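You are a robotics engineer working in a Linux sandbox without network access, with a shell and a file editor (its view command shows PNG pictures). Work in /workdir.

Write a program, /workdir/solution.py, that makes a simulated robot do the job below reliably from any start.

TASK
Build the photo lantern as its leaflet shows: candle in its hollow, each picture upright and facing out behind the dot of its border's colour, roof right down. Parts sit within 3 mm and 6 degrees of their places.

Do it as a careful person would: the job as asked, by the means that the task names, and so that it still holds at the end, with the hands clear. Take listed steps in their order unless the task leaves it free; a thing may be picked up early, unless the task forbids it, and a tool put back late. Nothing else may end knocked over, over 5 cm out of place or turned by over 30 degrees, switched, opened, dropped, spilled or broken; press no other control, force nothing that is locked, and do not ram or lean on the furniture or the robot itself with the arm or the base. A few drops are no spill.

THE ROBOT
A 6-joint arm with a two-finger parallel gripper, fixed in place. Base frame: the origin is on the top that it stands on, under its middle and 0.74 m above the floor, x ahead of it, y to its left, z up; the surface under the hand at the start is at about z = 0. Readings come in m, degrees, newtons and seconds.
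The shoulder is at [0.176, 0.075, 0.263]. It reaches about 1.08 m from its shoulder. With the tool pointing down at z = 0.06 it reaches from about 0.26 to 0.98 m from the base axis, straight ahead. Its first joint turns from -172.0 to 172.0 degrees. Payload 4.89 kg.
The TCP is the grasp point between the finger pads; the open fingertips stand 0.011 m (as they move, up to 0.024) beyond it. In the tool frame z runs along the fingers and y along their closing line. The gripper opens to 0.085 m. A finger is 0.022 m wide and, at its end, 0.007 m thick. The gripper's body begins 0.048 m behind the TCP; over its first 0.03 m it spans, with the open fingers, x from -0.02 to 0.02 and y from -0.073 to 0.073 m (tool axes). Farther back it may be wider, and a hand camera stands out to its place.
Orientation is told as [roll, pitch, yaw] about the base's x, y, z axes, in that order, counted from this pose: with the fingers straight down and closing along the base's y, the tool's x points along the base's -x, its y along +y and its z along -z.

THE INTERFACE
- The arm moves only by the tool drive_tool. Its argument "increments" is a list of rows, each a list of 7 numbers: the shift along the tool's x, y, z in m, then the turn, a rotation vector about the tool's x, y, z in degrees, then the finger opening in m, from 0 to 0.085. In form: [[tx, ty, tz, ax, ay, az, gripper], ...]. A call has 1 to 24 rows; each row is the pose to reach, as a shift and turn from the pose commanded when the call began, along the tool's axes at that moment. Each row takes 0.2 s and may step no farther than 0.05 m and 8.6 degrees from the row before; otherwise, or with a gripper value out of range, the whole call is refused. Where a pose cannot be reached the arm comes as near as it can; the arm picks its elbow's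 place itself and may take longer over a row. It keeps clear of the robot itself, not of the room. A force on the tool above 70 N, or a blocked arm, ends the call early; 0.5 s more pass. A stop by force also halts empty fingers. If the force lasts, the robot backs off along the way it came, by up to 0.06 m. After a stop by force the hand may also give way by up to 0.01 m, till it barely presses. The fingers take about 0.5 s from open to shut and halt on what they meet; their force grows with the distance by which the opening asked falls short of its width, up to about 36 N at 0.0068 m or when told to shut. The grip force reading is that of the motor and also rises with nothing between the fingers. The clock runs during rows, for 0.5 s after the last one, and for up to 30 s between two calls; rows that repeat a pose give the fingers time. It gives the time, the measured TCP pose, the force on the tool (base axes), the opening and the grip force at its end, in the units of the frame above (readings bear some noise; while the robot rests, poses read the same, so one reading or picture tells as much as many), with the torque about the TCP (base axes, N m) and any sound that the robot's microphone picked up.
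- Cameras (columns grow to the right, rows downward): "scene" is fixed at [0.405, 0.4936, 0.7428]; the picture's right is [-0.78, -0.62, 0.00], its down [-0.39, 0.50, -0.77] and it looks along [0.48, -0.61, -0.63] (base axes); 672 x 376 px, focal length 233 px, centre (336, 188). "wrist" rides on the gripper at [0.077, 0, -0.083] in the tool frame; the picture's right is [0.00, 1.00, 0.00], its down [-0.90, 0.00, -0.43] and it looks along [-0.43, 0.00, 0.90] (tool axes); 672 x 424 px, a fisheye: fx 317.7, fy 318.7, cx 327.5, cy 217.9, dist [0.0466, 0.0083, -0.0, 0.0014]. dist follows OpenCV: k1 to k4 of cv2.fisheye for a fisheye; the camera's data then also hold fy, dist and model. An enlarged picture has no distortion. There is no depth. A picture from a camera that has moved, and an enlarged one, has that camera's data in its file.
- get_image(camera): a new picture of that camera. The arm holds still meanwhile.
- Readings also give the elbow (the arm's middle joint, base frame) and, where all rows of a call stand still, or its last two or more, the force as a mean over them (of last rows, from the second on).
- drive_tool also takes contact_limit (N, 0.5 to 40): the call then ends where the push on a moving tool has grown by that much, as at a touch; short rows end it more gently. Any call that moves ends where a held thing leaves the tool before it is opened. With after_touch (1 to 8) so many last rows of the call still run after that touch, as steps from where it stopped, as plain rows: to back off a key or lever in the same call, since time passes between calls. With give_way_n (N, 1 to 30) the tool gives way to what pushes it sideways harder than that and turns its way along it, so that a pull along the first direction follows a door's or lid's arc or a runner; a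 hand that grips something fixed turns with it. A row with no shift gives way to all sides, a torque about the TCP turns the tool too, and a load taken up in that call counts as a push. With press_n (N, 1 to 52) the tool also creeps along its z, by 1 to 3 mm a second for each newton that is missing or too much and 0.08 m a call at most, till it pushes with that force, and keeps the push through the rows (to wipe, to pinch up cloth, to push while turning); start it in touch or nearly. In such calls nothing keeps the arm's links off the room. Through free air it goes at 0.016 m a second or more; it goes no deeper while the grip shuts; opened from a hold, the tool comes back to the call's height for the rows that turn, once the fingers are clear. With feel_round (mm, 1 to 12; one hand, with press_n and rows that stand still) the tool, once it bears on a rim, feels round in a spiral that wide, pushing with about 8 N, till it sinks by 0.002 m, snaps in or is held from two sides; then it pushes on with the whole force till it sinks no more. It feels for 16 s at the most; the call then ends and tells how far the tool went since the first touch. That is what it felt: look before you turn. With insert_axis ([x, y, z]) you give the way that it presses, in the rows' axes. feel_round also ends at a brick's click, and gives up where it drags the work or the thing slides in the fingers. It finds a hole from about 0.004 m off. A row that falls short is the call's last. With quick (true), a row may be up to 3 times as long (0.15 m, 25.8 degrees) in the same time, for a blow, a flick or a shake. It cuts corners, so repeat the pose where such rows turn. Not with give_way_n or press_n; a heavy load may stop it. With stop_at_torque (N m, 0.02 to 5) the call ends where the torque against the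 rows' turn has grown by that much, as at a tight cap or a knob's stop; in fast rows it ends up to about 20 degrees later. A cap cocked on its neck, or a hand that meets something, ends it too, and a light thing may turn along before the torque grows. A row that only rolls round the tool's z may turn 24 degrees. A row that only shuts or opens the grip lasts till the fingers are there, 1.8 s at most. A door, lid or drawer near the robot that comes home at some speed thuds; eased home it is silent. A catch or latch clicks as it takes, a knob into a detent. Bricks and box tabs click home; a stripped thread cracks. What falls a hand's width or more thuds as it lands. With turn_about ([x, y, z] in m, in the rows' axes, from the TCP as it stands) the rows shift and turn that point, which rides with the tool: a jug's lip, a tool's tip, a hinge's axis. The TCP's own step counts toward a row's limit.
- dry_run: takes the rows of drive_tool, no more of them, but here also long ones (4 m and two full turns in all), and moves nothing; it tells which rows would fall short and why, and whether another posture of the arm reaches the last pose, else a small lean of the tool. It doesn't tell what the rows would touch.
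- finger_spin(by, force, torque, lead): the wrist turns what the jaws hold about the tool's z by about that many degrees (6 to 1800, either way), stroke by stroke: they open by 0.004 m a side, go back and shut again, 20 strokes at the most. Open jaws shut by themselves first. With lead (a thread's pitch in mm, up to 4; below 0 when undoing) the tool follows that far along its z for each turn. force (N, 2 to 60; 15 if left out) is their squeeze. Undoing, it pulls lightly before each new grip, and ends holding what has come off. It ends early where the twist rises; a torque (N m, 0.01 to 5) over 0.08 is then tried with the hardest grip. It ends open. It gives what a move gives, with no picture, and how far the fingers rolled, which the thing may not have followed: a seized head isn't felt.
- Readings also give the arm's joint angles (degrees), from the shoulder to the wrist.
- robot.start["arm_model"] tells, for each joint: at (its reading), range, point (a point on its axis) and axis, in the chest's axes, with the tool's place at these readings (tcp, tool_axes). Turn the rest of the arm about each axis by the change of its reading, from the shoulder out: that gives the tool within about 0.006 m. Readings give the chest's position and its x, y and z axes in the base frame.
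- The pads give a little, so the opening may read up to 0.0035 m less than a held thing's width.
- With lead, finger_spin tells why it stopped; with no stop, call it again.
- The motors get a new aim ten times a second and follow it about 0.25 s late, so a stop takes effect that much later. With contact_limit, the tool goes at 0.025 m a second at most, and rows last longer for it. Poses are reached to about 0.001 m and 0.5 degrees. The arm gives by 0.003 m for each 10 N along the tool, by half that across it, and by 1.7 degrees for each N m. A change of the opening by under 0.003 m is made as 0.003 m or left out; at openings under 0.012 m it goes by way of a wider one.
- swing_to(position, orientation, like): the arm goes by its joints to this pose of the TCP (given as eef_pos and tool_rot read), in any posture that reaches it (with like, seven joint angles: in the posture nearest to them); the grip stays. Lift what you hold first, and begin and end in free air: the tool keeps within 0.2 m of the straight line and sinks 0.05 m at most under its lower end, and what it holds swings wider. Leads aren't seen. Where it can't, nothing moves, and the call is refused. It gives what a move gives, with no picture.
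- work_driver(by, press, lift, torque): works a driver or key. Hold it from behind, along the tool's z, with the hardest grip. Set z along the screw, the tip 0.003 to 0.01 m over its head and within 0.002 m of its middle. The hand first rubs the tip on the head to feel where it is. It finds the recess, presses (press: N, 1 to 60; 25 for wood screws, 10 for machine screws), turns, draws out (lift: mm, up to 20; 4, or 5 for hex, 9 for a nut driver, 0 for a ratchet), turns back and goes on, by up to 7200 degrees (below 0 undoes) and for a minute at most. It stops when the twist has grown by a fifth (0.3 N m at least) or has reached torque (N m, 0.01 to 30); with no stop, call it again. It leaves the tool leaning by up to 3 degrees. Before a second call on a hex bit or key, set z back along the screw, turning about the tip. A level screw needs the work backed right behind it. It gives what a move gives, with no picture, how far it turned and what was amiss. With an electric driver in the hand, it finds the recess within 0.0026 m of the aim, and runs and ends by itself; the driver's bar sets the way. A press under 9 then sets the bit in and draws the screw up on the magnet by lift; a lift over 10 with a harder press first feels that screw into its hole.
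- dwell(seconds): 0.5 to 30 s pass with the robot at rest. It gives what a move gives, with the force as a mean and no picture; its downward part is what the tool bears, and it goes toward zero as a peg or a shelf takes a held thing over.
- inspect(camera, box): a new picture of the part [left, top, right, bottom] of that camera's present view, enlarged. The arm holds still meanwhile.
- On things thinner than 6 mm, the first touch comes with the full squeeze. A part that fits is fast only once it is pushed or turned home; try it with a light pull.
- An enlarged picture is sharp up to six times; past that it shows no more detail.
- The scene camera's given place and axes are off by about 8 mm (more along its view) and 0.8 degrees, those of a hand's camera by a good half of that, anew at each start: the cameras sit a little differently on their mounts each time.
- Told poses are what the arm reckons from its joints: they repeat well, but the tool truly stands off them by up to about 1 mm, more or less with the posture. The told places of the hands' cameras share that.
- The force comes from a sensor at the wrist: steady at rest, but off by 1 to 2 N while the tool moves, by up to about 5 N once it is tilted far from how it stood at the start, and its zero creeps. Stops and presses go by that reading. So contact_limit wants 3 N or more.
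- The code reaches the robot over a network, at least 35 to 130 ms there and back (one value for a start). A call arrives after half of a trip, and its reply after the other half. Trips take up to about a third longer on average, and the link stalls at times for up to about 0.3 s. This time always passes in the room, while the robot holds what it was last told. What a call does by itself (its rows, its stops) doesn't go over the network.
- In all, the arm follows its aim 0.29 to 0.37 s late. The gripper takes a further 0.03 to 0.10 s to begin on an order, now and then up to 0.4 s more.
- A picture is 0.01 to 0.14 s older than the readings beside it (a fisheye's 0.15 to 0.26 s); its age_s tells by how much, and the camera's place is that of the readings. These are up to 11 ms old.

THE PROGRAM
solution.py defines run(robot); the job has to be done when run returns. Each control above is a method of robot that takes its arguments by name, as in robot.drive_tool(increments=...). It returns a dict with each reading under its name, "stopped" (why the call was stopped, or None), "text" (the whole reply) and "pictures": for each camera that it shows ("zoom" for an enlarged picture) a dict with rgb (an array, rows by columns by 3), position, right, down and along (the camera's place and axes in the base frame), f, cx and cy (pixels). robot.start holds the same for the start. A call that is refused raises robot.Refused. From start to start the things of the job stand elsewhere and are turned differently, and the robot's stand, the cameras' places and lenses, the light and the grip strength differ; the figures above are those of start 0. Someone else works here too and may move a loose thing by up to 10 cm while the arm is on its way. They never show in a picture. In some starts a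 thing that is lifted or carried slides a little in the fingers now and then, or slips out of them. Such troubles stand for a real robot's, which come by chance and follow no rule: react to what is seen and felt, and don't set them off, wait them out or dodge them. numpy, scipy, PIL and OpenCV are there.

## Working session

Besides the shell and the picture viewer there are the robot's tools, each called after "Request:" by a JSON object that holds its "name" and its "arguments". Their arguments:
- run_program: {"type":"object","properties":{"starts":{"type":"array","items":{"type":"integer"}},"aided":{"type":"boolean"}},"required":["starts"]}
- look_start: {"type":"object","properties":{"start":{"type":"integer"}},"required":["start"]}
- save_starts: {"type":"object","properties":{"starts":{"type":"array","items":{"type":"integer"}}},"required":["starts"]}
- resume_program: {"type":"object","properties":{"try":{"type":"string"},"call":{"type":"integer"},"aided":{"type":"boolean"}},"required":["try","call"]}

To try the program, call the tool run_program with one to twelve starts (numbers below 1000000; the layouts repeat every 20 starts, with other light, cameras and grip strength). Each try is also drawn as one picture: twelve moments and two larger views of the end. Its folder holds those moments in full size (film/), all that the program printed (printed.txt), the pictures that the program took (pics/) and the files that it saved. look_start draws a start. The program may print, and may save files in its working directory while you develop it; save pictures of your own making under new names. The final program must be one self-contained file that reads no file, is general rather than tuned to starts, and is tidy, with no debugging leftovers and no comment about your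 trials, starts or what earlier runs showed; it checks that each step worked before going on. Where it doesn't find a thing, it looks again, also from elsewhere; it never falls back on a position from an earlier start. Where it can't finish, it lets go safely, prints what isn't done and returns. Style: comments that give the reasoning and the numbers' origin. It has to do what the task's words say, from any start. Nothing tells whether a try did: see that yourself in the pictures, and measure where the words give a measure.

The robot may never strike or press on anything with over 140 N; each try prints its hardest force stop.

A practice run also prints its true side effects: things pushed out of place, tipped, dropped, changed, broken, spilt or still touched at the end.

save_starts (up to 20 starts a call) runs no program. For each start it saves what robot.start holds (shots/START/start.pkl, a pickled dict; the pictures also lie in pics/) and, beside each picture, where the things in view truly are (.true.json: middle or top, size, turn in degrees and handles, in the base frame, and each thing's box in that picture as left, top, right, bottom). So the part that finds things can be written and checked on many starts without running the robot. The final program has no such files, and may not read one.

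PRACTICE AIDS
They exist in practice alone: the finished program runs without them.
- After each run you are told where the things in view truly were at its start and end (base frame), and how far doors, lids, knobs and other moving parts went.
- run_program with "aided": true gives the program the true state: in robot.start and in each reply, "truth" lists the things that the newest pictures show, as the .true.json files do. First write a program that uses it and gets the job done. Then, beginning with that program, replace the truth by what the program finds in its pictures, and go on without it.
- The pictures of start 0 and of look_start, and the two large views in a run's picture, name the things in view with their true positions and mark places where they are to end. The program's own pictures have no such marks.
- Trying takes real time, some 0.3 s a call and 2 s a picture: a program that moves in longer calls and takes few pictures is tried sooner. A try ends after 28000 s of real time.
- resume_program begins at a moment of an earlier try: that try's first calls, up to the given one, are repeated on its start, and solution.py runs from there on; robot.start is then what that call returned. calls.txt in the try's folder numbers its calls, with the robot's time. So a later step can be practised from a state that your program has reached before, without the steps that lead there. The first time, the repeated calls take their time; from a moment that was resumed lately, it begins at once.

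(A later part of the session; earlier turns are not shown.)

```bash
cd /workdir; cat src/10_geom.py src/20_shapes.py src/30_view.py
```

```text
import itertools

import cv2
import numpy as np
from scipy.optimize import least_squares
from scipy.spatial.transform import Rotation

MM = 0.001


# ---------------------------------------------------------------------------------------------
# Poses are 4 x 4 matrices in metres; turns are rotation vectors in degrees.
# ---------------------------------------------------------------------------------------------

def shift(x=0.0, y=0.0, z=0.0):
    T = np.eye(4)
    T[:3, 3] = x, y, z
    return T


def turn(x=0.0, y=0.0, z=0.0):
    T = np.eye(4)
    T[:3, :3] = Rotation.from_rotvec([x, y, z], degrees=True).as_matrix()
    return T


def from_steps(steps):
    """Pose (or stack of poses) from six numbers each: a shift in mm and a turn in degrees."""
    steps = np.asarray(steps, float)
    T = np.zeros(steps.shape[:-1] + (4, 4))
    T[..., :3, :3] = Rotation.from_rotvec(steps[..., 3:], degrees=True).as_matrix()
    T[..., :3, 3] = steps[..., :3] * MM
    T[..., 3, 3] = 1
    return T


def to_steps(T):
    return np.r_[T[:3, 3] / MM, Rotation.from_matrix(T[:3, :3]).as_rotvec(degrees=True)]


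def between(A, B):
    """Pose B in the axes of pose A."""
    return np.linalg.inv(A) @ B


def carry(T, points):
    return np.asarray(points, float) @ T[:3, :3].T + T[:3, 3]


def heading(T):
    """Direction of a pose's x axis, seen from above, in degrees."""
    return np.degrees(np.arctan2(T[1, 0], T[0, 0]))


def lean(T):
    """Angle between a pose's z axis and the vertical, in degrees."""
    return np.degrees(np.arccos(np.clip(T[2, 2], -1, 1)))


def upright(T):
    return shift(*T[:3, 3]) @ turn(z=heading(T))


def at_height(T, z):
    return shift(z=z - T[2, 3]) @ T


def wrap(angle, period=360.0):
    return (angle + period / 2) % period - period / 2


def norm(v, axis=None):
    return np.linalg.norm(v, axis=axis)


DOWN = turn(y=180)      # the tool's axes when its told orientation is [0, 0, 0]


def hand_down(x, y, z, yaw):
    return shift(x, y, z) @ turn(z=yaw) @ DOWN


# ---------------------------------------------------------------------------------------------
# The kit, as measured in enlarged pictures (mm in the shapes, m in the constants).
# ---------------------------------------------------------------------------------------------

class Shape:
    """A part as the cameras see it: points on its edges, and convex solids that hide things."""

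    def __init__(self):
        self.points, self.tangents = np.zeros((0, 3)), np.zeros((0, 3))
        self.solids = []

    def _add(self, points, tangents):
        self.points = np.vstack([self.points, points * MM])
        self.tangents = np.vstack([self.tangents, tangents])

    def line(self, a, b, count):
        a, b = np.array(a, float), np.array(b, float)
        along = (np.arange(count)[:, None] + 0.75) / (count + 0.5)      # keeps off the corners
        self._add(a + (b - a) * along, np.tile((b - a) / norm(b - a), (count, 1)))

    def square(self, x, y, z, half, count):
        corners = [(x + i * half, y + j * half, z) for i, j in CORNERS]
        for a, b in zip(corners, corners[1:] + corners[:1]):
            self.line(a, b, count)

    def circle(self, x, y, z, radius, count):
        a = np.arange(count) * 2 * np.pi / count
        c, s, zero = np.cos(a), np.sin(a), np.zeros(count)
        self._add(np.c_[x + radius * c, y + radius * s, z + zero], np.c_[-s, c, zero])

    def box(self, low, high, counts=(0, 0, 0)):
        """A solid box, with so many points on each of its edges along x, y and z."""
        low, high = np.minimum(low, high).astype(float), np.maximum(low, high).astype(float)
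        self.solids.append((np.vstack([np.eye(3), -np.eye(3)]), np.r_[high, -low] * MM))
        for axis, count in enumerate(counts):
            for a in itertools.product(*zip(low, high)):
                if count and a[axis] == low[axis]:
                    self.line(a, np.where(np.arange(3) == axis, high, a), count)

    def cylinder(self, radius, bottom, top):
        a = np.arange(16) * np.pi / 8
        normals = np.vstack([np.c_[np.cos(a), np.sin(a), 0 * a], [[0, 0, 1], [0, 0, -1]]])
        self.solids.append((normals, np.r_[np.full(16, radius * 0.98), top, -bottom] * MM))

    def hides(self, pose, eye, points, margin):
        """Which points lie behind this shape, grown by the margin, as seen from the eye."""
        local = np.linalg.inv(pose)
        eye = carry(local, eye)
        rays = carry(local, points) - eye
        hidden = np.zeros(len(points), bool)
        for normals, offsets in self.solids:
            speed = rays @ normals.T + 1e-12
            reach = (offsets + margin - normals @ eye) / speed
            enter = np.where(speed < 0, reach, 0).max(1)
            leave = np.where(speed > 0, reach, 1).min(1)
            hidden |= enter < np.minimum(leave, 1)
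        return hidden

    def distance(self, pose, points):
        """How far the nearest of the points is from this shape, at the least."""
        local = carry(np.linalg.inv(pose), points)
        return min((local @ normals.T - offsets).max(1).min() for normals, offsets in self.solids)


CORNERS = [(1, 1), (-1, 1), (-1, -1), (1, -1)]
MAT_Z = 0.009           # top of the work mat
BASE_TOP = 0.035
RACK_TOP = 0.023
PITCH = 0.040           # the posts' holes, from the base's middle along both axes
DOT_PLACE, DOT_RADIUS = 0.0525, 0.0065
HOLLOW_DEPTH = 0.006
POST_BODY, TENON = 0.100, 0.011
PANE_HEIGHT = 0.098
CANDLE_BODY = 0.016
ROOF_HEIGHT = 0.067


def base_shape():
    """Origin in the middle of the top face."""
    s = Shape()
    s.box((-62, -62, -26), (62, 62, -1.5))      # a little low, so as not to hide what stands on it
    s.square(0, 0, 0, 62, 24)
    s.circle(0, 0, 0, 19.5, 24)
    for i, j in CORNERS:
        s.square(40 * i, 40 * j, 0, 4.76, 4)
        s.circle(26.25 * (i + j), 26.25 * (j - i), 0, 6.45, 12)
    return s


def post_shape():
    """Origin in the lower shoulder: four bars with 3.5 mm grooves between, 9 mm tenons."""
    s = Shape()
    for i, j in CORNERS:
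        s.box((1.75 * i, 1.75 * j, 0), (7 * i, 7 * j, 100), (3, 3, 0))
        for x, y in (7, 7), (7, 1.75), (1.75, 7):
            s.line((x * i, y * j, 0), (x * i, y * j, 100), 16)
    s.box((-3.5, -3.5, 0), (3.5, 3.5, 100))
    for bottom, top in (-11, 0), (100, 111):
        s.box((-4.2, -4.2, bottom), (4.2, 4.2, top))
    for z in -10.4, 110.4:          # the tenons' edges are rounded by about 1 mm
        s.square(0, 0, z, 4.4, 3)
    return s


def pane_shape():
    """Origin in the middle of the lower edge; the picture faces +y."""
    s = Shape()
    s.box((-36, -1.5, 0), (36, 1.5, 98), (12, 6, 14))
    for y, side in itertools.product((-1.5, 1.5), (-1, 1)):     # the border's inner edge, on both faces
        s.line((25.3 * side, y, 8.5), (25.3 * side, y, 89.5), 12)
        s.line((-25.3, y, 49 + 40.5 * side), (25.3, y, 49 + 40.5 * side), 8)
    return s


def candle_shape():
    s = Shape()
    s.cylinder(19, 0, 16)
    s.cylinder(4, 16, 35)
    s.circle(0, 0, 0, 19, 40)
    s.circle(0, 0, 16, 19, 40)
    return s


def roof_shape():
    """Origin in the middle of the underside: a slab, a low pyramid and a knob with a lip."""
    s = Shape()
    s.box((-54, -54, 0), (54, 54, 14), (24, 24, 4))
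    s.cylinder(14, 14, 63)
    s.cylinder(16, 63, 67)
    s.circle(0, 0, 67, 15.9, 32)
    return s


def block(half_x, half_y, bottom, top):
    s = Shape()
    s.box((-half_x, -half_y, bottom), (half_x, half_y, top), (8, 4, 0))
    return s


def fingertip(opening):
    """How far the fingertips stand beyond the TCP: 11 mm when open, 24 mm when shut."""
    return 0.024 - 0.013 * (opening / 0.085) ** 2.3


def hand_shape(opening, camera=False):
    """The gripper in the tool's axes: pads, links and body; if asked, with the camera on its stalk."""
    s = Shape()
    gap, tip = opening / 2 / MM, fingertip(opening) / MM
    for side in 1, -1:
        s.box((-11, side * gap, tip - 40), (11, side * (gap + 8), tip))
        s.box((-14, side * (gap + 5), tip - 45), (14, side * (gap + 20), tip - 18))
        s.box((-20, side * (gap + 5), -90), (20, side * 75, tip - 42))
    s.box((-38, -45, -200), (38, 45, -66))
    s.box((-62, -22, -125), (-38, 22, -76))
    if camera:
        s.box((38, -20, -120), (104, 20, -72))
    return s


BASE, POST, PANE, CANDLE, ROOF = base_shape(), post_shape(), pane_shape(), candle_shape(), roof_shape()
RACK = block(27, 27, -14, -1.5)     # what of the rack is round one post, whichever way it runs
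STAND = block(47.5, 14, 0, 16)


# ---------------------------------------------------------------------------------------------
# Pictures, and fitting a shape's edges to them.
# ---------------------------------------------------------------------------------------------

class View:
    """A picture with its camera's pose, and the (shape, pose) pairs that may block the view."""

    def __init__(self, picture, pose, blockers=(), tool=None):
        self.rgb = picture["rgb"].astype(np.float32)
        self.pose, self.eye, self.tool = pose, pose[:3, 3], tool
        self.blockers = list(blockers)
        self.focal = np.array([picture["f"], picture.get("fy", picture["f"])], float)
        self.centre = np.array([picture["cx"], picture["cy"]], float)
        self.dist = picture["dist"] if picture.get("model") == "fisheye" else None
        self.size = np.array(self.rgb.shape[1::-1])

    def project(self, points):
        v = (np.asarray(points) - self.eye) @ self.pose[:3, :3]
        if self.dist is None:
            return self.centre + self.focal * v[..., :2] / np.maximum(v[..., 2:], 1e-4)
        r = np.hypot(v[..., 0], v[..., 1]) + 1e-12
        angle = np.arctan2(r, v[..., 2])
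        bent = angle * np.polyval([*self.dist[::-1], 1], angle ** 2)
        return self.centre + self.focal * v[..., :2] * (bent / r)[..., None]

    def scale(self, points):
        """Pixels for each metre across the view at these points."""
        v = (np.asarray(points) - self.eye) @ self.pose[:3, :3]
        return self.focal[0] / (np.maximum(v[..., 2], 1e-4) if self.dist is None else norm(v, -1))

    def shows(self, points, others=(), margin=1.0 * MM):
        uv = self.project(points)
        seen = ((uv > 4) & (uv < self.size - 5)).all(-1)
        for shape, pose in self.blockers + list(others):
            seen &= ~shape.hides(pose, self.eye, points, margin)
        return seen

    def outline(self, shape, pose, others=()):
        """The shape's edge points that can be seen: their numbers, pixels and unit normals."""
        points = carry(pose, shape.points)
        uv = self.project(points)
        along = self.project(points + 1e-4 * shape.tangents @ pose[:3, :3].T) - uv
        length = norm(along, 1) + 1e-12
        seen = self.shows(points, others) & ~shape.hides(pose, self.eye, points, -0.03 * MM)
        seen &= length > 0.15e-4 * self.scale(points)       # not edges that point at the camera
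        return np.flatnonzero(seen), uv[seen], (along[:, ::-1] * [1, -1] / length[:, None])[seen]


def sample(image, uv):
    """Bilinear look-up at pixel positions of any array shape."""
    flat = uv.reshape(-1, 2).astype(np.float32)
    rows = -(-len(flat) // 4096)            # remap wants a grid with sides under 32767
    grid = np.resize(flat, (rows, min(len(flat), 4096), 2))
    got = cv2.remap(image, grid, None, cv2.INTER_LINEAR, borderMode=cv2.BORDER_REPLICATE)
    return got.reshape(-1, *image.shape[2:])[:len(flat)].reshape(uv.shape[:-1] + image.shape[2:])


EDGE_CONTRAST = 9.0     # colour step over two pixels (of 255) that stands clear of the grain


def nearest_edges(view, uv, normals, reach):
    """Offset in pixels along each normal to the best colour step, and whether there is one."""
    steps = np.arange(-np.ceil(reach) - 2, np.ceil(reach) + 2.1, 0.5)
    tangents = normals[:, ::-1] * [1, -1]
    line = uv[:, None] + normals[:, None] * steps[:, None]
    profile = np.mean([sample(view.rgb, line + k * tangents[:, None]) for k in (-2, -1, 0, 1, 2)], 0)
    change, steps = norm(profile[:, 4:] - profile[:, :-4], 2), steps[2:-2]
    left, middle, right = change[:, :-4], change[:, 2:-2], change[:, 4:]
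    peak = (middle >= change[:, 1:-3]) & (middle >= change[:, 3:-1]) & (middle > EDGE_CONTRAST)
    merit = peak * np.sqrt(middle) * np.exp(-0.5 * (steps[2:-2] / reach) ** 2)
    pick = np.arange(len(uv)), merit.argmax(1)
    bend = np.minimum(left[pick] - 2 * middle[pick] + right[pick], -1e-6)
    return steps[2:-2][pick[1]] + np.clip(0.5 * (left[pick] - right[pick]) / bend, -0.5, 0.5), peak[pick]


def nudged(guess, axes, steps):
    """The guess, moved by steps (mm and degrees) along and about the given axes."""
    return axes @ from_steps(steps) @ between(axes, guess)


def fit(view, shape, guess, spread, others=(), axes=None, reach=1.5 * MM):
    """Moves the guess till the shape's edges lie on the picture's edges.

    spread: how far the guess may be off, in mm and degrees, in its own axes or those given.
    Returns the pose and the share of the visible edge points that have an edge within a pixel.
    """
    axes = guess if axes is None else axes
    spread = np.maximum(spread, 1e-3)
    x, share = np.zeros(6), 0.0
    for stage in 1, 0.6, 0.35, 0.2, 0.1, 0.1:
        pose = nudged(guess, axes, x)
        index, uv, normals = view.outline(shape, pose, others)
        if len(index) < 12:
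            return guess, 0.0
        pixels = max(1.5, stage * reach * view.scale(pose[:3, 3]))
        offset, ok = nearest_edges(view, uv, normals, pixels)
        share = np.mean(ok & (abs(offset) < 1))
        points, goal = shape.points[index[ok]], ((uv * normals).sum(1) + offset)[ok]

        def misses(x):
            uv = view.project(carry(nudged(guess, axes, x), points))
            return ((uv * normals[ok]).sum(1) - goal) / (pixels / 4)

        for _ in range(4):      # Gauss-Newton with Cauchy weights, held by the guess's spread
            r = misses(x)
            J = np.array([misses(x + 1e-3 * e) - r for e in np.eye(6)]).T / 1e-3
            JW = J.T / (1 + r ** 2) / 4         # neighbouring points share much of their error
            x = x - np.linalg.solve(JW @ J + np.diag(spread ** -2.0), JW @ r + x / spread ** 2)
    return nudged(guess, axes, x), share


def match(view, shape, guesses, limits, spread, others=(), axes=None):
    """Like fit, from farther off: first tries every step within the limits (mm and degrees)."""
    # Steps of 1 mm, or of the turn that moves the farthest point so far; a few thousand at most.
    pivot = guesses[0] if axes is None else axes
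    lever = norm(carry(between(pivot, guesses[0]), shape.points) * [1, 1, limits[3] + limits[4] > 0], 1).max()
    steps = np.repeat([1.0, np.degrees(MM / lever)], 3)
    coarse = 1.0
    while np.prod(2 * (limits // (steps * coarse)) + 1) > 8000:
        coarse *= 1.15
    ticks = [np.arange(-(limit // step), limit // step + 1) * step for limit, step in zip(limits, steps * coarse)]
    moves = np.stack(np.meshgrid(*ticks), -1).reshape(-1, 6)
    width = max(1.0, 0.45 * coarse * MM * view.scale(guesses[0][:3, 3]))
    soft = cv2.GaussianBlur(view.rgb, (0, 0), 0.7 * width)
    ranked = []
    for guess in guesses:
        index, _, normals = view.outline(shape, guess, others)
        if len(index) >= 12:
            poses = nudged(guess, guess if axes is None else axes, moves)
            uv = view.project(shape.points[index] @ poses[:, :3, :3].transpose(0, 2, 1) + poses[:, None, :3, 3])
            change = norm(sample(soft, uv + width * normals) - sample(soft, uv - width * normals), -1)
            merit = (change / (change + 2 * EDGE_CONTRAST)).mean(1)
            ranked += [(merit[k], poses[k]) for k in np.argsort(-merit)[:4]]
    starts = [guesses[0]] + [pose for _, pose in sorted(ranked, key=lambda r: -r[0])[:4]]
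    fits = [fit(view, shape, start, spread, others, axes, coarse * 1.2 * MM) for start in starts]
    return max(fits, key=lambda f: f[1])
```

```bash
cd /workdir; cat src/35_paint.py src/40_arm.py src/50_camera.py
```

```text
# ---------------------------------------------------------------------------------------------
# Finding things by their colours.
# ---------------------------------------------------------------------------------------------

# A colour is told by three logarithms, which shade and exposure hardly change: brightness,
# red/green and blue/green, each relative to the mat. The limits lie halfway between the kit's
# colours and those of the mat and the wood, whose ratios are about (0.25, -0.35).
ANY = (-9, 9)
PAINTS = {
    "mat": ((-0.8, 0.25), (-0.06, 0.05), (-0.05, 0.07)),
    "white": ((0.1, 9), (-0.02, 0.16), (-0.2, 0.05)),
    "green": (ANY, (-9, -0.12), (-9, -0.25)),
    "blue": (ANY, (-9, 0.05), (0.13, 9)),
    "orange": (ANY, (0.4, 9), (-9, -0.38)),
    "red": (ANY, (0.48, 9), (-0.33, 9)),
    "brown": ((-9, -0.85), (0.15, 0.45), (-0.42, -0.1)),
    "teal": ((-9, -0.4), (-9, -0.2), (-0.15, 0.15)),
    "yellow": ((-0.6, 9), (0.0, 0.36), (-9, -0.47)),
    "plain": (ANY, (0.03, 0.24), (-0.3, -0.03)),        # a pane's back
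    "hole": ((-9, -0.1), (-0.1, 0.3), (-0.35, 0.15)),
}
SOFTNESS = np.array([0.06, 0.025, 0.025])       # about the grain in those three figures
WHITE_TONE = np.array([0.25, 0.09, -0.08])
SIDE_COLOURS = ["green", "blue", "orange", "red"]   # the leaflet's dots, anticlockwise from +x


def tones(rgb):
    logs = np.log(rgb + 12)         # the 12 calms the grain in the darkest parts
    return np.stack([logs.mean(-1), logs[..., 0] - logs[..., 1], logs[..., 2] - logs[..., 1]], -1)


def likeness(tone, paint):
    """From 0 to 1: how well tones, relative to the mat, suit a paint."""
    low, high = np.array(PAINTS[paint]).T
    inside = np.minimum(tone - low, high - tone) / SOFTNESS
    return (0.5 + 0.5 * np.tanh(inside / 2)).prod(-1).astype(np.float32)


def plane(middle, radius, step, z):
    ticks = np.arange(-radius, radius + step / 2, step)
    x, y = np.meshgrid(middle[0] + ticks, middle[1] + ticks, indexing="ij")
    return np.stack([x, y, np.full_like(x, z)], -1)


def mat_tone(view, near):
    """The mat is the bluest of the large bright areas round a point on it."""
    points = plane(near, 0.2, 0.005, MAT_Z).reshape(-1, 3)
    points = points[view.shows(points)]
    if len(points) < 100:
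        return None
    tone = tones(sample(view.rgb, view.project(points)))
    tone = tone[tone[:, 0] > np.quantile(tone[:, 0], 0.2)]
    blueness = tone[:, 2] - tone[:, 1]
    return np.median(tone[blueness > np.quantile(blueness, 0.7)], 0)


def against_mat(views, near):
    """(view, tones relative to the mat) for those views that show the mat round this point."""
    mats = [mat_tone(view, near) for view in views]
    return [(view, tones(view.rgb) - mat) for view, mat in zip(views, mats) if mat is not None]


def against_white(view):
    """The same where the mat's place isn't known yet; good for small spots on white alone. Each is
    compared with what surrounds it, and doubled, since blur thins out a spot of three pixels."""
    round_it = cv2.morphologyEx(cv2.blur(view.rgb, (2, 2)), cv2.MORPH_CLOSE, np.ones((17, 17)))
    return [(view, (tones(view.rgb) - tones(round_it)) * [1, 2, 2] + WHITE_TONE)]


def ring(radius, z, count=8):
    a = np.arange(count) * 2 * np.pi / count
    return np.c_[radius * np.cos(a), radius * np.sin(a), np.full(count, z)]


def frame(half, z):
    return np.array([(half * i, half * j, z) for i in (-1, -0.5, 0, 0.5, 1) for j in (-1, -0.5, 0, 0.5, 1)
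                     if max(abs(i), abs(j)) == 1])


# Marks say where a part shows which paint: (paint, weight, points in mm). A weight below 0 is for
# places just beside the part, so that a larger patch of the same colour doesn't pass for it.
BASE_MARKS = [(colour, 0.2, [dot]) for colour, dot in zip(SIDE_COLOURS, ring(52.5, 0, 4))] + [
    ("hole", 0.2, [(40 * i, 40 * j, 0) for i, j in CORNERS]),
    ("hole", -0.3, [(a * i, b * j, 0) for i, j in CORNERS for a, b in ((52, 22), (22, 52))])]
CANDLE_MARKS = [("white", 1, ring(13, 16)), ("white", -1, ring(27, 8))]
ROOF_MARKS = [("teal", 0.7, frame(47, 15)), ("teal", -0.7, frame(63, 8)), ("yellow", 0.3, ring(8, 67))]
POST_MARKS = [("brown", 1, [(0, 0, z) for z in range(10, 100, 16)]),
              ("brown", -1, np.vstack([ring(18, z, 4) for z in (26, 74)]))]


def pane_marks(colour):
    border = [(x, 0, 96) for x in range(-30, 31, 10)] + [(x, 0, z) for x in (-33, 33) for z in (32, 48, 64, 80)]
    beside = [(x, 0, z) for x in (-46, 46) for z in (64, 96)]
    return [(colour, 1, border), (colour, -0.7, beside)]


def slid_pane(view, guess, pads, paint):
    """A held pane is seen edge on, and only two opposite corners tell how it sits in the pads.
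    Returns the pose where its colour ends at both, and a merit of 0.5 for each clear end."""
    near = np.sign(between(guess, view.pose)[0, 3])
    out = np.arange(-5.75, 6, 0.5)      # mm along the diagonal, from inside a corner to beyond it
    points = np.vstack([np.c_[end * near * (36 + out), 0 * out, 49 - end * (49 + out)] for end in (1, -1)]) * MM
    moves = np.array([(0, 0, z, 0, a, 0) for z in np.arange(-20, 4, 0.5) for a in np.arange(-5, 5.1, 0.2)])
    poses = nudged(guess, pads, moves)
    seen = sample(paint, view.project(points @ poses[:, :3, :3].transpose(0, 2, 1) + poses[:, None, :3, 3]))
    merit = seen @ np.tile(-np.sign(out), 2) / len(out)
    best = np.argmax(merit - 0.01 * moves[:, 4] ** 2 - 0.0002 * moves[:, 2] ** 2)   # it slides rather than turns
    return poses[best], merit[best]


class Survey:
    """Several views laid over each other on level planes, where only real things coincide."""

    def __init__(self, views, middle, radius, step):
        self.views, self.middle, self.radius, self.step = views, middle, radius, step
        self.samples = {}

    def layer(self, paint, z):
        """How much each point of the plane at this height looks like the paint, over all views."""
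        if z not in self.samples:
            points = plane(self.middle, self.radius, self.step, z)
            self.samples[z] = [(sample(tone.astype(np.float32), view.project(points)),
                                view.shows(points.reshape(-1, 3)).reshape(points.shape[:2]))
                               for view, tone in self.views]
        total = sum(likeness(tone, paint) * seen for tone, seen in self.samples[z])
        return total / np.maximum(sum(seen for _, seen in self.samples[z]), min(len(self.views), 1.5))

    def search(self, marks, rest, headings, count=1):
        """The best (score, pose) pairs for a part that rests so, turned to any of the headings."""
        groups = [(paint, weight / len(points), carry(rest, np.array(points) * MM)) for paint, weight, points in marks]
        spots = [(paint, weight, p[:2], round(p[2], 3)) for paint, weight, points in groups for p in points]
        pad = int(max(norm(xy) for _, _, xy, _ in spots) / self.step) + 2
        layers = {key: np.pad(self.layer(*key), pad) for key in {(paint, z) for paint, _, _, z in spots}}
        size = len(plane(self.middle, self.radius, self.step, 0))
        scores = np.zeros((len(headings), size, size), np.float32)
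        for score, angle in zip(scores, headings):
            R = turn(z=angle)[:2, :2]
            for paint, weight, xy, z in spots:
                i, j = pad + np.round(R @ xy / self.step).astype(int)
                score += weight * layers[paint, z][i:i + size, j:j + size]
        best, found = scores.max(0), []
        for _ in range(count):
            i, j = np.unravel_index(best.argmax(), best.shape)
            x, y = self.middle[:2] - self.radius + np.array([i, j]) * self.step
            found.append((float(best[i, j]), shift(x, y) @ turn(z=headings[scores[:, i, j].argmax()]) @ rest))
            cv2.circle(best, (int(j), int(i)), int(0.03 / self.step), -1, -1)
        return found

    def mat_outline(self):
        """The corners of the smallest rectangle round the largest patch of mat."""
        mask = cv2.morphologyEx(np.uint8(self.layer("mat", MAT_Z) > 0.25), cv2.MORPH_OPEN, np.ones((3, 3)))
        labels = cv2.connectedComponents(cv2.dilate(mask, np.ones((7, 7))))[1] * mask
        cells = np.argwhere(labels == np.bincount(labels[labels > 0], minlength=2).argmax())
        return cv2.boxPoints(cv2.minAreaRect(np.float32(self.middle[:2] - self.radius + cells * self.step)))


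# ---------------------------------------------------------------------------------------------
# The arm.
# ---------------------------------------------------------------------------------------------

class Trouble(Exception):
    """A step went wrong in a way that another attempt may mend."""


TRAVEL_Z = 0.30         # a held post, 111 mm long below the TCP, clears the 146 mm high lantern
ROW_SHIFT, ROW_TURN = 0.04, 8.0     # within the 0.05 m and 8.6 degrees allowed for a row
INNER_RADIUS = 0.28     # nearer to its own axis the arm meets itself
LATTICE = np.array([1, 1, 1, 0.5, 0.5, 0.5])    # the arm moves in whole mm and half degrees


def yaw_of(tool):
    """The tool's yaw, taken from its closing line, which stays level when the tool leans."""
    return np.degrees(np.arctan2(-tool[0, 1], tool[1, 1]))


def sweep(start, goal, spin, count):
    """Poses from start to goal that turn by `spin` about the vertical and keep off the robot."""
    rest = to_steps(between(turn(z=spin) @ start, goal))[3:]
    inner = min(INNER_RADIUS, norm(start[:2, 3]), norm(goal[:2, 3]))
    poses = []
    for t in np.arange(1, count + 1) / count:
        T = turn(z=spin * t) @ start @ turn(*rest * t)
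        T[:3, 3] = (1 - t) * start[:3, 3] + t * goal[:3, 3]
        T[:2, 3] *= max(1, inner / norm(T[:2, 3]))
        poses.append(T)
    return poses


class Arm:
    """Moves are always reckoned from the measured pose, so that stops can't leave an offset."""

    def __init__(self, robot):
        self.robot, self.reading = robot, robot.start
        self.opening = 0.085

    @property
    def pose(self):
        T = shift(*self.reading["eef_pos"])
        T[:3, :3] = Rotation.from_euler("xyz", self.reading["tool_rot"], degrees=True).as_matrix()
        return T @ DOWN

    @property
    def width(self):
        return self.reading["grip_width"]

    def rows(self, poses):
        rows, last = [], np.zeros(3)
        for T in poses:
            step = to_steps(between(self.pose, T))
            other = step[3:] * (1 - 360 / max(norm(step[3:]), 1e-9))    # the same turn, the long way
            last = min(step[3:], other, key=lambda v: norm(v - last)) if norm(last) > 90 else step[3:]
            rows.append([float(x) for x in (*step[:3] * MM, *last, self.opening)])
        return rows

    def drive(self, poses, **options):
        """Runs through the poses; returns why it was stopped, or None."""
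        for first in range(0, len(poses), 20):      # 20 rows turn by less than half a turn
            self.reading = self.robot.drive_tool(increments=self.rows(poses[first:first + 20]), **options)
            if self.reading["stopped"]:
                return self.reading["stopped"]
        return None

    def fingers(self, opening):
        self.opening = opening
        self.drive([self.pose] * 3)

    def line(self, goal, step=ROW_SHIFT, **options):
        start = self.pose
        way = to_steps(between(start, goal))
        count = int(max(norm(way[:3]) * MM / step, norm(way[3:]) / ROW_TURN)) + 1
        poses = [start @ from_steps(way * k / count) for k in range(1, count + 1)]
        return self.drive(poses + [goal] * ("contact_limit" not in options), **options)

    def go(self, goal, step=ROW_SHIFT):
        """A straight move through free air."""
        self.expect(goal, self.line(goal, step))

    def expect(self, goal, stopped):
        miss = to_steps(between(self.pose, goal))
        if stopped or norm(miss[:3]) > 8 or norm(miss[3:]) > 3:
            raise Trouble(f"the arm didn't get there ({stopped or 'it fell short'})")

    def settle(self, goal, point=(0, 0, 0)):
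        """Takes out what is left of the way, so that a point that rides with the tool is true."""
        for _ in range(3):
            left = to_steps(between(self.pose, goal))
            spin = np.round(left[3:] / LATTICE[3:] * 0.85) * LATTICE[3:]
            aim = carry(between(self.pose, goal), point) - carry(turn(*spin), point)
            step = np.r_[np.round(aim / MM * 0.93), spin]
            if not step.any():
                return
            self.go(self.pose @ from_steps(step))

    def reaches(self, poses):
        return not self.robot.dry_run(increments=self.rows(poses)).get("would fall short")

    def spin_to(self, goal, then=()):
        """The turn about the vertical by which the wrist gets over the goal, down to it and on
        through further poses; the short way round if the last joint allows. None if neither does."""
        high = max(TRAVEL_Z, goal[2, 3])
        start, short = at_height(self.pose, high), wrap(yaw_of(goal) - yaw_of(self.pose))
        for spin in short, short - np.copysign(360, short):
            if self.reaches([start, *sweep(start, at_height(goal, high), spin, 6), goal, *then]):
                return spin
        return None

    def rise(self, height=TRAVEL_Z):
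        if self.pose[2, 3] < height - 0.01:
            self.go(at_height(self.pose, height))

    def swing(self, goal, spin):
        start = self.pose
        tilt = norm(to_steps(between(turn(z=spin) @ start, goal))[3:])
        count = int(max(norm((goal - start)[:3, 3]) / ROW_SHIFT, (abs(spin) + tilt) / ROW_TURN)) + 1
        self.expect(goal, self.drive(sweep(start, goal, spin, count) + [goal]))

    def travel(self, goal):
        """Up, across above everything, and down to the goal."""
        spin = self.spin_to(goal)
        if spin is None:
            raise Trouble("a pose is out of reach")
        self.rise()
        self.swing(at_height(goal, max(TRAVEL_Z, goal[2, 3])), spin)
        if goal[2, 3] < TRAVEL_Z:
            self.go(goal)


# ---------------------------------------------------------------------------------------------
# The cameras.
# ---------------------------------------------------------------------------------------------

def told_pose(picture):
    u, _, v = np.linalg.svd(np.array([picture["right"], picture["down"], picture["along"]]).T)
    T = shift(*picture["position"])
    T[:3, :3] = u @ v           # the told axes are rounded
    return T


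class Cameras:
    def __init__(self, robot, arm):
        self.robot, self.arm = robot, arm
        self.lens = robot.start["pictures"]["wrist"]
        # The wrist camera's place in the tool's axes as told: 25.5 degrees in toward the fingers.
        self.told_mount = shift(0.077, 0, -0.0835) @ turn(y=-25.5) @ turn(z=90)
        self.mount = self.told_mount

    def wrist_view(self, picture):
        # A picture's axes are told in finer steps than tool_rot, so the tool's turn is read there.
        tool = told_pose(picture) @ np.linalg.inv(self.told_mount)
        tool[:3, 3] = self.arm.pose[:3, 3]
        return View(picture, tool @ self.mount, [(hand_shape(self.arm.width), tool)], tool)

    def wide(self):
        return self.wrist_view(self.robot.get_image(camera="wrist")["pictures"]["wrist"])

    def close_up(self, point, half):
        """An enlarged wrist picture that reaches `half` metres to either side of the point."""
        whole = View(self.lens, self.arm.pose @ self.mount)
        middle = np.clip(whole.project(point), 0, whole.size)
        pixels = max(30, half * whole.scale(point))
        box = np.clip([middle - pixels, middle + pixels], 0, whole.size).ravel()
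        return self.wrist_view(self.robot.inspect(camera="wrist", box=[int(b) for b in box])["pictures"]["zoom"])

    def scene(self):
        picture = self.robot.get_image(camera="scene")["pictures"]["scene"]
        return View(picture, told_pose(picture))

    def learn_mount(self, sightings, base):
        """Finds the camera's true place on the hand from (view, base pose fitted in it) pairs.
        Returns the base's pose, and what is left of the views' disagreement, in mm."""
        def misses(x):
            mount, truth = from_steps(x[:6]) @ self.mount, base @ from_steps(x[6:])
            left = []
            for view, seen in sightings:
                moved = view.pose @ between(view.tool @ mount, truth)
                gap = view.project(carry(moved, BASE.points)) - view.project(carry(seen, BASE.points))
                left.append(gap.ravel() / view.scale(seen[:3, 3]) / MM)
            return np.concatenate(left)

        best = least_squares(misses, np.zeros(12))
        self.mount = from_steps(best.x[:6]) @ self.mount
        return upright(base @ from_steps(best.x[6:])), np.sqrt(np.mean(best.fun ** 2))
```

```bash
cd /workdir; cat src/60_parts.py
```

```text
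# ---------------------------------------------------------------------------------------------
# The parts: how each is found, held and put in.
# ---------------------------------------------------------------------------------------------

QUARTERS = (0, 90, 180, 270)


class Part:
    holder = None               # the shape of what it stands in at first
    rest = shift(z=MAT_Z)       # how it stands, but for its place and heading
    posts = ()                  # the posts that guide it in
    pitches = (0, 12, -12, 24, -24)     # how the hand may lean between the pads
    push = 5                    # N at which lowering ends; a part slides in the fingers at 16 N

    def __init__(self, name, seat):
        self.name = name
        self.seat = seat        # its place, in the base's axes
        self.pose = None        # where it was last seen loose
        self.home = None        # where it stood at first
        self.built = None       # where it was last seen in the lantern, in the base's axes


class Candle(Part):
    shape, marks, headings = CANDLE, CANDLE_MARKS, [0]
    middle, size = 0.012, 0.024
    width, opening = 0.038, 0.056
    grip_height = 0.030         # leaves the fingertips 8 mm up, clear of the 6 mm deep hollow's rim
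    grip_turns = seat_turns = range(0, 360, 30)
    entry = HOLLOW_DEPTH        # how far above its seat it first meets the lantern
    loose_spread = [2, 2, 0.7, 0.1, 0.1, 0]


class Post(Part):
    shape, marks, headings, holder, rest = POST, POST_MARKS, [0], RACK, shift(z=RACK_TOP)
    middle, size = 0.06, 0.045
    width, opening = 0.014, 0.036
    grip_height = POST_BODY
    grip_turns = seat_turns = QUARTERS
    entry = TENON
    loose_spread = [2, 2, 0.7, 0.5, 0.5, 3]


class Pane(Part):
    shape, headings, holder = PANE, range(0, 180, 5), STAND
    middle, size = 0.06, 0.055
    width, opening = 0.003, 0.028
    grip_height = PANE_HEIGHT
    grip_turns, seat_turns = (0, 180), (0,)
    pitches = (0, 12, -12, -24)     # at +24 the camera would no longer see its lower corner
    entry = POST_BODY + TENON
    loose_spread = [2, 1, 0.5, 1.5, 0.1, 1]     # it leans by about 2 degrees in its stand

    def __init__(self, colour, posts):
        side = turn(z=90 * SIDE_COLOURS.index(colour) - 90) @ shift(y=PITCH)
        super().__init__(f"{colour} pane", side)
        self.colour, self.marks = colour, pane_marks(colour)
        self.posts = [post for post in posts if norm((post.seat - side)[:3, 3]) < 1.5 * PITCH]


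class Roof(Part):
    shape, marks, headings = ROOF, ROOF_MARKS, range(0, 90, 5)
    middle, size = 0.03, 0.075
    width, opening = 0.032, 0.054
    grip_height = 0.062
    grip_turns = seat_turns = QUARTERS
    entry = TENON
    loose_spread = [2, 2, 0.7, 0.1, 0.1, 1]

    def __init__(self, posts):
        super().__init__("roof", shift(z=POST_BODY))
        self.posts = posts


def leaflet():
    """The parts in the order of the leaflet's steps 2 to 8."""
    posts = [Post(f"post {n + 1}", shift(i * PITCH, j * PITCH)) for n, (i, j) in enumerate(CORNERS)]
    panes = [Pane(colour, posts) for colour in ("blue", "orange", "green", "red")]
    return [Candle("candle", shift(z=-HOLLOW_DEPTH)), *posts, *panes, Roof(posts)]
```

```bash
cd /workdir; cat src/70_build.py; cat dev/mk.sh
```

```text
# ---------------------------------------------------------------------------------------------
# Building.
# ---------------------------------------------------------------------------------------------

SURVEY_Z = 0.38         # from here one wide picture takes in the whole mat
SEEN = 0.5              # share of a shape's edges that must match; bare mat gives under 0.3
BASE_SPREAD = [2, 2, 0.7, 0.05, 0.05, 1]


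def facing(point):
    """The yaw that puts the last joint near the middle of its range at this place."""
    return np.degrees(np.arctan2(point[1], point[0])) - 15


def with_margin(tool):
    """Poses round this one that must be in reach too, to leave room for corrections."""
    inward = -0.01 * tool[:2, 3] / norm(tool[:2, 3])
    return [tool @ turn(z=5), tool @ turn(z=-5), shift(*inward, -0.006) @ tool]


class Builder:
    def __init__(self, robot):
        self.arm = Arm(robot)
        self.cameras = Cameras(robot, self.arm)
        self.parts = leaflet()
        self.base = None        # the base's pose
        self.mat = None         # the mat's corners
        self.mat_tone = None    # its colour in the wrist camera
        self.held = None        # the part in the fingers
        self.grip = None        # its pose in the tool's axes

    # ----- What is where -----

    def things(self, but=None):
        """(shape, pose) of all that is known to stand on the mat."""
        found = [(BASE, self.base)]
        for part in self.parts:
            if part.holder and part.home is not None:
                found.append((part.holder, part.home))
            if part is not but and part is not self.held:
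                pose = part.pose if part.built is None else self.base @ part.built
                found += [] if pose is None else [(part.shape, pose)]
        return found

    def close_up(self, point, half):
        view = self.cameras.close_up(point, half)
        if self.held:
            view.blockers.append((self.held.shape, view.tool @ self.grip))
        return view

    def find_base(self):
        """Follows the likeliest sighting of the four dots, till the wrist camera confirms one."""
        def sightings(view):
            survey = Survey(against_white(view), np.zeros(2), 0.9, 0.004)
            found = survey.search(BASE_MARKS, shift(z=BASE_TOP), range(0, 360, 6), 3)
            return [(score, pose) for score, pose in found if INNER_RADIUS < norm(pose[:2, 3]) < 0.85]

        leads, tried = [], []
        for _ in range(10):
            leads += sightings(self.cameras.scene()) + sightings(self.cameras.wide())
            leads = [lead for lead in leads if all(norm((lead[1] - T)[:2, 3]) > 0.03 for T in tried)]
            score, guess = max(leads, key=lambda lead: lead[0], default=(0, None))
            if score < 0.75:        # the base gives about 0.95, the leaflet's drawings about 0.6
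                here = self.arm.pose
                goals = [hand_down(*here[:2, 3], SURVEY_Z, yaw_of(here) + spin) for spin in (80, 120)]
                self.arm.travel(next(goal for goal in goals if self.arm.spin_to(goal) is not None))
                continue
            self.arm.travel(hand_down(*guess[:2, 3], TRAVEL_Z + 0.03, facing(guess[:2, 3])))
            guess = max(sightings(self.cameras.wide()), key=lambda lead: lead[0], default=(0, guess))[1]
            self.base, share = match(self.close_up(guess[:3, 3], 0.09), BASE, [guess],
                                     [6, 6, 12, 0, 0, 5], [3, 3, 10, 1, 1, 2])
            if share > 0.7:
                return
            tried.append(guess)
        raise Trouble("the base is nowhere to be seen")

    def calibrate(self):
        """The wrist camera sits up to 12 mm off its told place and the holes allow about 1 mm,
        so its true place is worked out from views of the base, turned and leaning all ways."""
        sightings, middle = [], self.base[:3, 3]
        for spin, roll, pitch in ((-135, 0, 0), (-90, 15, 15), (-45, -15, 0), (0, 0, -20),
                                  (45, 15, 0), (90, -15, -15), (135, 0, 15)):
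            goal = hand_down(*middle[:2], 0.185, facing(middle) + spin) @ turn(roll, pitch)
            spin = self.arm.spin_to(goal)
            if spin is None:
                continue
            if sightings:
                self.arm.swing(goal, spin)
            else:
                self.arm.travel(goal)
            view = self.close_up(middle, 0.085)
            seen, share = match(view, BASE, [at_height(upright(self.base), BASE_TOP)],
                                [24, 24, 12, 0, 0, 0], [8, 8, 8, 2, 2, 3])
            seen, share = fit(view, BASE, seen, [8, 8, 8, 2, 2, 3])
            if share < 0.7:
                raise Trouble("the base isn't where it was")
            sightings.append((view, seen))
        self.base, misfit = self.cameras.learn_mount(sightings, upright(self.base))
        if len(sightings) < 4 or misfit > 0.6:      # mm; agreeing views leave 0.1 to 0.3
            raise Trouble("the views of the base disagree")

    def survey(self):
        """Looks at the mat from four sides and finds the base and all loose parts anew."""
        middle, views = self.base[:3, 3], []
        spins = (135, 45, -45, -135) if self.arm.reading["joint angles"][-1] < 0 else (-135, -45, 45, 135)
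        for spin in spins:
            goal = hand_down(*middle[:2], SURVEY_Z, facing(middle) + spin) @ shift(x=0.1)
            if self.arm.spin_to(goal) is not None:
                self.arm.travel(goal)
                views.append(self.cameras.wide())
        survey = Survey(against_mat(views, middle), middle, 0.55, 0.003)
        if self.mat is None:
            self.mat = survey.mat_outline()
            self.mat_tone = np.median([tone for view in views if (tone := mat_tone(view, middle)) is not None], 0)
        whites = Survey([pair for view in views for pair in against_white(view)], middle, 0.2, 0.003)
        _, base = whites.search(BASE_MARKS, shift(z=middle[2]), range(0, 360, 3))[0]
        gap = to_steps(between(self.base, base))
        if norm(gap[:2]) > 6 or abs(gap[5]) > 6:
            self.base = base
        loose = [part for part in self.parts if part.built is None and part is not self.held]
        taken = [self.base @ part.built for part in self.parts if isinstance(part, Post) and part.built is not None]
        for part in loose:
            found = survey.search(part.marks, part.rest, part.headings, 6)
            if isinstance(part, Post):
                found = [f for f in found if all(norm((f[1] - T)[:2, 3]) > 0.025 for T in taken)]
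                taken.append(found[0][1])
            score, pose = found[0]
            part.pose = self.orient(part, pose, survey) if score > 0.33 else None
            if part.home is None:
                part.home = part.pose

    def orient(self, part, pose, survey):
        """Settles what the marks leave open: which face of a pane is which, how a post is turned."""
        if isinstance(part, Post):      # a first guess; close-ups try all other headings too
            return pose @ turn(z=np.degrees(np.arctan2(*(self.mat[1] - self.mat[0])[::-1])))
        if isinstance(part, Pane):
            points = carry(pose, [(x * MM, 0, z * MM) for x in range(-20, 21, 5) for z in range(30, 81, 5)])
            votes = 0
            for view, tone in survey.views:     # a back is at least 0.7 plain, a picture under 0.2
                side = (view.eye - points[0]) @ pose[:3, 1] / norm(view.eye - points[0])
                plain = likeness(sample(np.float32(tone), view.project(points)), "plain")
                votes += (abs(side) > 0.15) * side * (view.shows(points) * (0.45 - plain)).sum()
            return pose @ turn(z=0 if votes > 0 else 180)
        return pose

    def locate(self, part, rough):
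        """Takes a close-up of a loose part and fits its shape."""
        view = self.close_up(carry(part.pose, [0, 0, part.middle]), part.size + 0.015 * rough)
        others = self.things(but=part)[1:]
        if rough:
            spins = (0, 15, -15, 30, -30, 45) if isinstance(part, Post) else (0,)
            pose, share = match(view, part.shape, [part.pose @ turn(z=spin) for spin in spins],
                                [14, 14, 0, 0, 0, 6 * (len(part.headings) > 1)], part.loose_spread, others)
            pose, share = fit(view, part.shape, pose, part.loose_spread, others)
        else:
            pose, share = match(view, part.shape, [part.pose], [1, 2, 0, 0, 0, 0], [0.7, 1, 0.3, 0.3, 0.1, 0.5], others)
        if share < (SEEN if rough else 0.4):
            raise Trouble(f"the {part.name} isn't where it was")
        part.pose = pose
        if rough and part.holder and norm((pose - part.home)[:2, 3]) < 0.02:
            part.home = upright(pose)

    def locate_base(self, view, rough):
        limits = [8, 8, 0, 0, 0, 4] if rough else [2, 2, 0, 0, 0, 0]
        pose, share = match(view, BASE, [self.base], limits, BASE_SPREAD, self.things()[1:])
        if share < SEEN:
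            raise Trouble("the base isn't where it was")
        self.base = upright(pose)

    def locate_posts(self, view, posts):
        """A post has play in its hole, so its top may stand a millimetre or more aside."""
        for post in posts:
            pose, share = fit(view, POST, self.base @ post.built, [0.2, 0.2, 0.2, 1, 1, 2], self.things(but=post))
            if share > SEEN:
                post.built = between(self.base, pose)

    def locate_held(self, view):
        """The flat pads fix all but a slide across or along them and a turn between them."""
        part, guess = self.held, view.tool @ self.grip
        view.blockers.pop()
        if isinstance(part, Pane):
            pads = guess @ shift(z=PANE_HEIGHT - 0.01)
            pose, share = slid_pane(view, guess, pads, likeness(tones(view.rgb) - self.mat_tone, part.colour))
            pose, _ = fit(view, PANE, pose, [0.3, 0.3, 1, 0.2, 0.5, 0.3], (), pads, 0.6 * MM)
        else:
            pose, share = match(view, part.shape, [guess], [6, 0, 16, 0, 6, 0],
                                [1.5, 0.5, 2, 0.4, 1.5, 0.5], self.things(), view.tool)
        if share < 0.4:
            raise Trouble(f"the {part.name} can't be made out in the fingers")
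        self.grip = between(view.tool, pose)
        view.blockers.append((part.shape, pose))

    # ----- Choosing how to hold the hand -----

    def awkwardness(self, tool, part):
        """A cost for a pose of the hand: for passing near other things, and for holding the camera
        out beyond the mat, where the leaflet stands. Infinite if it would touch."""
        points = np.vstack([carry(pose, shape.points) for shape, pose in self.things(but=part)])
        room = hand_shape(part.opening, camera=True).distance(tool, points) / MM
        if room < 1:
            return np.inf
        outside = -cv2.pointPolygonTest(self.mat, tuple(carry(tool, [0.1, 0, -0.09])[:2]), True) / MM
        return 3 * max(0, 15 - room) + 0.5 * max(0, outside + 10)

    def seat(self, part):
        """The part's place in the room; a pane or the roof is aimed at its posts' tops as they are."""
        if not part.posts:
            return self.base @ part.seat
        meant = np.array([carry(between(part.seat, post.seat), [0, 0, POST_BODY])[:2] for post in part.posts])
        seen = np.array([carry(between(part.seat, post.built), [0, 0, POST_BODY + 0.005])[:2] for post in part.posts])
        off = seen.mean(0) - meant.mean(0)
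        twist = np.angle(np.vdot(meant @ [1, 1j], (seen - off) @ [1, 1j]), deg=True)
        return self.base @ part.seat @ shift(*off) @ turn(z=twist)

    def seat_options(self, part, grip):
        """(cost, turn) for each way round that the part fits, the handiest first."""
        tools = {spin: self.seat(part) @ turn(z=spin) @ np.linalg.inv(grip) for spin in part.seat_turns}
        costs = [(self.awkwardness(tool, part) + 0.03 * abs(wrap(yaw_of(tool) - facing(tool[:2, 3]))), spin, tool)
                 for spin, tool in tools.items()]
        return sorted((option for option in costs if option[0] < np.inf), key=lambda option: option[0])

    def can_reach(self, tool):
        return self.arm.spin_to(tool, with_margin(tool)) is not None

    def choose_grasp(self, part):
        """The tool's pose in the part's axes. Near the robot the hand has to lean between the pads."""
        options = []
        for spin, pitch in itertools.product(part.grip_turns, part.pitches):
            grasp = turn(z=spin) @ shift(z=part.grip_height) @ DOWN @ turn(y=pitch)
            tool, seats = part.pose @ grasp, self.seat_options(part, np.linalg.inv(grasp))
            cost = self.awkwardness(tool, part) + abs(pitch) + 0.03 * abs(wrap(yaw_of(tool) - facing(tool[:2, 3])))
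            if seats and cost < np.inf:
                options.append((cost + seats[0][0], grasp, seats))
        for _, grasp, seats in sorted(options, key=lambda option: option[0]):
            if self.can_reach(part.pose @ grasp) and any(self.can_reach(tool) for _, _, tool in seats):
                return grasp
        raise Trouble(f"there is no way to take the {part.name}")

    # ----- The steps -----

    def check_hold(self):
        # The pads give, so the opening reads a little under the part's width.
        if self.held and not max(0.001, self.held.width - 0.004) < self.arm.width < self.held.width + 0.002:
            part, self.held = self.held, None
            raise Trouble(f"the {part.name} isn't in the fingers")

    def pick(self, part):
        if part.pose is None:
            raise Trouble(f"the {part.name} is nowhere to be seen")
        arm, grasp = self.arm, self.choose_grasp(part)
        arm.opening = part.opening
        sides = [at_height(part.pose @ grasp @ shift(y=side), TRAVEL_Z) for side in (0.11, -0.11)]
        arm.travel(min(sides, key=lambda tool: abs(norm(tool[:2, 3]) - 0.55)))
        self.locate(part, rough=True)
        above = shift(z=0.05)
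        arm.travel(above @ part.pose @ grasp)
        self.locate(part, rough=False)
        tool = part.pose @ grasp
        arm.go(shift(z=0.04) @ tool)
        arm.settle(shift(z=0.04) @ tool)
        arm.expect(tool, arm.line(tool, step=0.005, contact_limit=6))
        arm.settle(tool)
        arm.fingers(0)
        error = to_steps(np.linalg.inv(arm.pose) @ part.pose @ grasp)     # the pads square it
        self.held, self.grip = part, from_steps(error * [1, 0, 1, 0, 1, 0]) @ np.linalg.inv(grasp)
        self.check_hold()
        arm.go(shift(*0.025 * part.pose[:3, 2]) @ arm.pose, step=0.006)     # straight out of its holder
        self.check_hold()

    def tool_at(self, part, spin, height, aside=0.0):
        """The tool's pose that holds the part so far above its place, or a share of the way from
        there toward the base's middle."""
        seat = self.seat(part)
        return shift(*aside * (self.base - seat)[:2, 3], height) @ seat @ turn(z=spin) @ np.linalg.inv(self.grip)

    def height(self, part):
        """How far the held part is above its place."""
        return (self.arm.pose @ self.grip)[2, 3] - self.seat(part)[2, 3]

    def look_at_held(self):
        part = self.held
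        self.check_hold()
        self.locate_held(self.close_up(carry(self.arm.pose @ self.grip, [0, 0, part.middle]), part.size + 0.015))

    def place(self, part):
        arm = self.arm
        spin = next((spin for _, spin, tool in self.seat_options(part, self.grip) if self.can_reach(tool)), None)
        if spin is None:
            raise Trouble(f"the {part.name}'s place is out of reach")
        arm.travel(at_height(self.tool_at(part, spin, 0, 0.3), TRAVEL_Z))
        self.look_at_held()
        self.locate_base(self.close_up(self.base[:3, 3], 0.09), rough=True)
        for attempt in range(4):
            arm.go(self.tool_at(part, spin, part.entry + 0.014, 0.3))
            self.look_at_held()
            view = self.close_up(carry(self.base, [0, 0, part.seat[2, 3] / 2 + part.entry / 2]), 0.085)
            self.locate_base(view, rough=False)
            self.locate_posts(view, part.posts)
            arm.go(self.tool_at(part, spin, part.entry + 0.012), step=0.01)
            arm.go(self.tool_at(part, spin, part.entry + 0.004), step=0.005)
            arm.settle(self.tool_at(part, spin, part.entry + 0.004), self.grip[:3, 3])
            self.lower(part)
            self.check_hold()
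            if isinstance(part, Pane):
                if self.height(part) < 0.08:
                    return
            else:
                if self.height(part) > 0.002:
                    self.look_at_held()
                if self.height(part) > 0.002 and attempt > 0:
                    arm.drive([arm.pose] * 3, press_n=8, feel_round=3)
                    self.check_hold()
                if self.height(part) < 0.002:
                    return
            arm.go(shift(z=part.entry + 0.014 - self.height(part)) @ arm.pose, step=0.01)
        raise Trouble(f"the {part.name} doesn't go in")

    def lower(self, part):
        """Straight down till it touches: slowly at the mouth and at the bottom, since the arm
        stops 0.3 s late and then presses with 3 N for each millimetre."""
        arm = self.arm
        stages = [(part.entry - 0.018, 0.002), (0.008, 0.005)] if part.entry > 0.03 else []
        for height, step in stages + [(-0.008, 0.002)]:
            if arm.line(shift(z=height - self.height(part)) @ arm.pose, step, contact_limit=part.push):
                return

    def let_go(self, part):
        self.arm.fingers(part.opening)
        self.held = None
        self.arm.go(shift(z=0.05) @ self.arm.pose, step=0.015)

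    def check(self, part):
        """Looks at the lantern from above and measures the part that was put in."""
        self.arm.go(hand_down(*self.base[:2, 3], 0.26, yaw_of(self.arm.pose)))
        view = self.close_up(carry(self.base, [0, 0, part.seat[2, 3] + part.middle]), 0.09)
        part.built = part.seat
        self.locate_base(view, rough=False)
        pose, share = fit(view, part.shape, self.seat(part), [0.5, 0.5, 1, 0.5, 0.5, 1], self.things(but=part))
        miss = to_steps(between(self.base @ part.seat, pose))
        if share < SEEN or norm(miss[:3]) > 3 or norm(miss[3:]) > 6:
            print(f"the {part.name} isn't in its place")
        self.locate_posts(view, [p for p in self.parts if isinstance(p, Post) and p.built is not None])

    def install(self, part):
        if self.held is not part:
            self.pick(part)
        self.place(part)
        self.let_go(part)
        self.check(part)

    def regroup(self):
        """After trouble: up and out of the way, and a fresh look at everything."""
        try:
            self.check_hold()
        except Trouble as trouble:
            print(trouble)
        if not self.held:
            self.arm.fingers(max(self.arm.opening, 0.03))
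        self.arm.rise()
        self.survey()

    def prepare(self):
        self.arm.rise()
        self.find_base()
        self.calibrate()
        self.survey()


def persist(step, mend, tries):
    """Runs a step till it works, mending things before each new try. Returns whether it did."""
    for attempt in range(tries):
        try:
            if attempt:
                mend()
            step()
            return True
        except Trouble as trouble:
            print(trouble)
    return False


def run(robot):
    builder = Builder(robot)
    if persist(builder.prepare, lambda: None, 3):
        for part in builder.parts:
            if not persist(lambda: builder.install(part), builder.regroup, 3):
                break
    missing = [part.name for part in builder.parts if part.built is None]
    print("Not done: " + ", ".join(missing) if missing else "The lantern is built.")
    builder.arm.rise()
#!/bin/bash
# mk.sh [final] | [x file] [resume rundir call]
cd /workdir; cat src/[1-8]*.py > solution.py
if [ "$1" != final ]; then
  cat dev/debug.py >> solution.py
  if [ "$1" = x ]; then cat $2 >> solution.py; shift; shift; fi
  if [ "$1" = resume ]; then python3 - $2 $3 <<'P'
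import sys,base64
s=open('solution.py').read()
open('solution.py','w').write(s.replace('#RESUME#','_RESUME=(%s,%r)'%(sys.argv[2],base64.b64encode(open('runs/%s/state%s.pkl'%tuple(sys.argv[1:]),'rb').read()))))
P
  fi
fi
python3 -c "import ast;ast.parse(open('solution.py').read())"; wc -l solution.py
```

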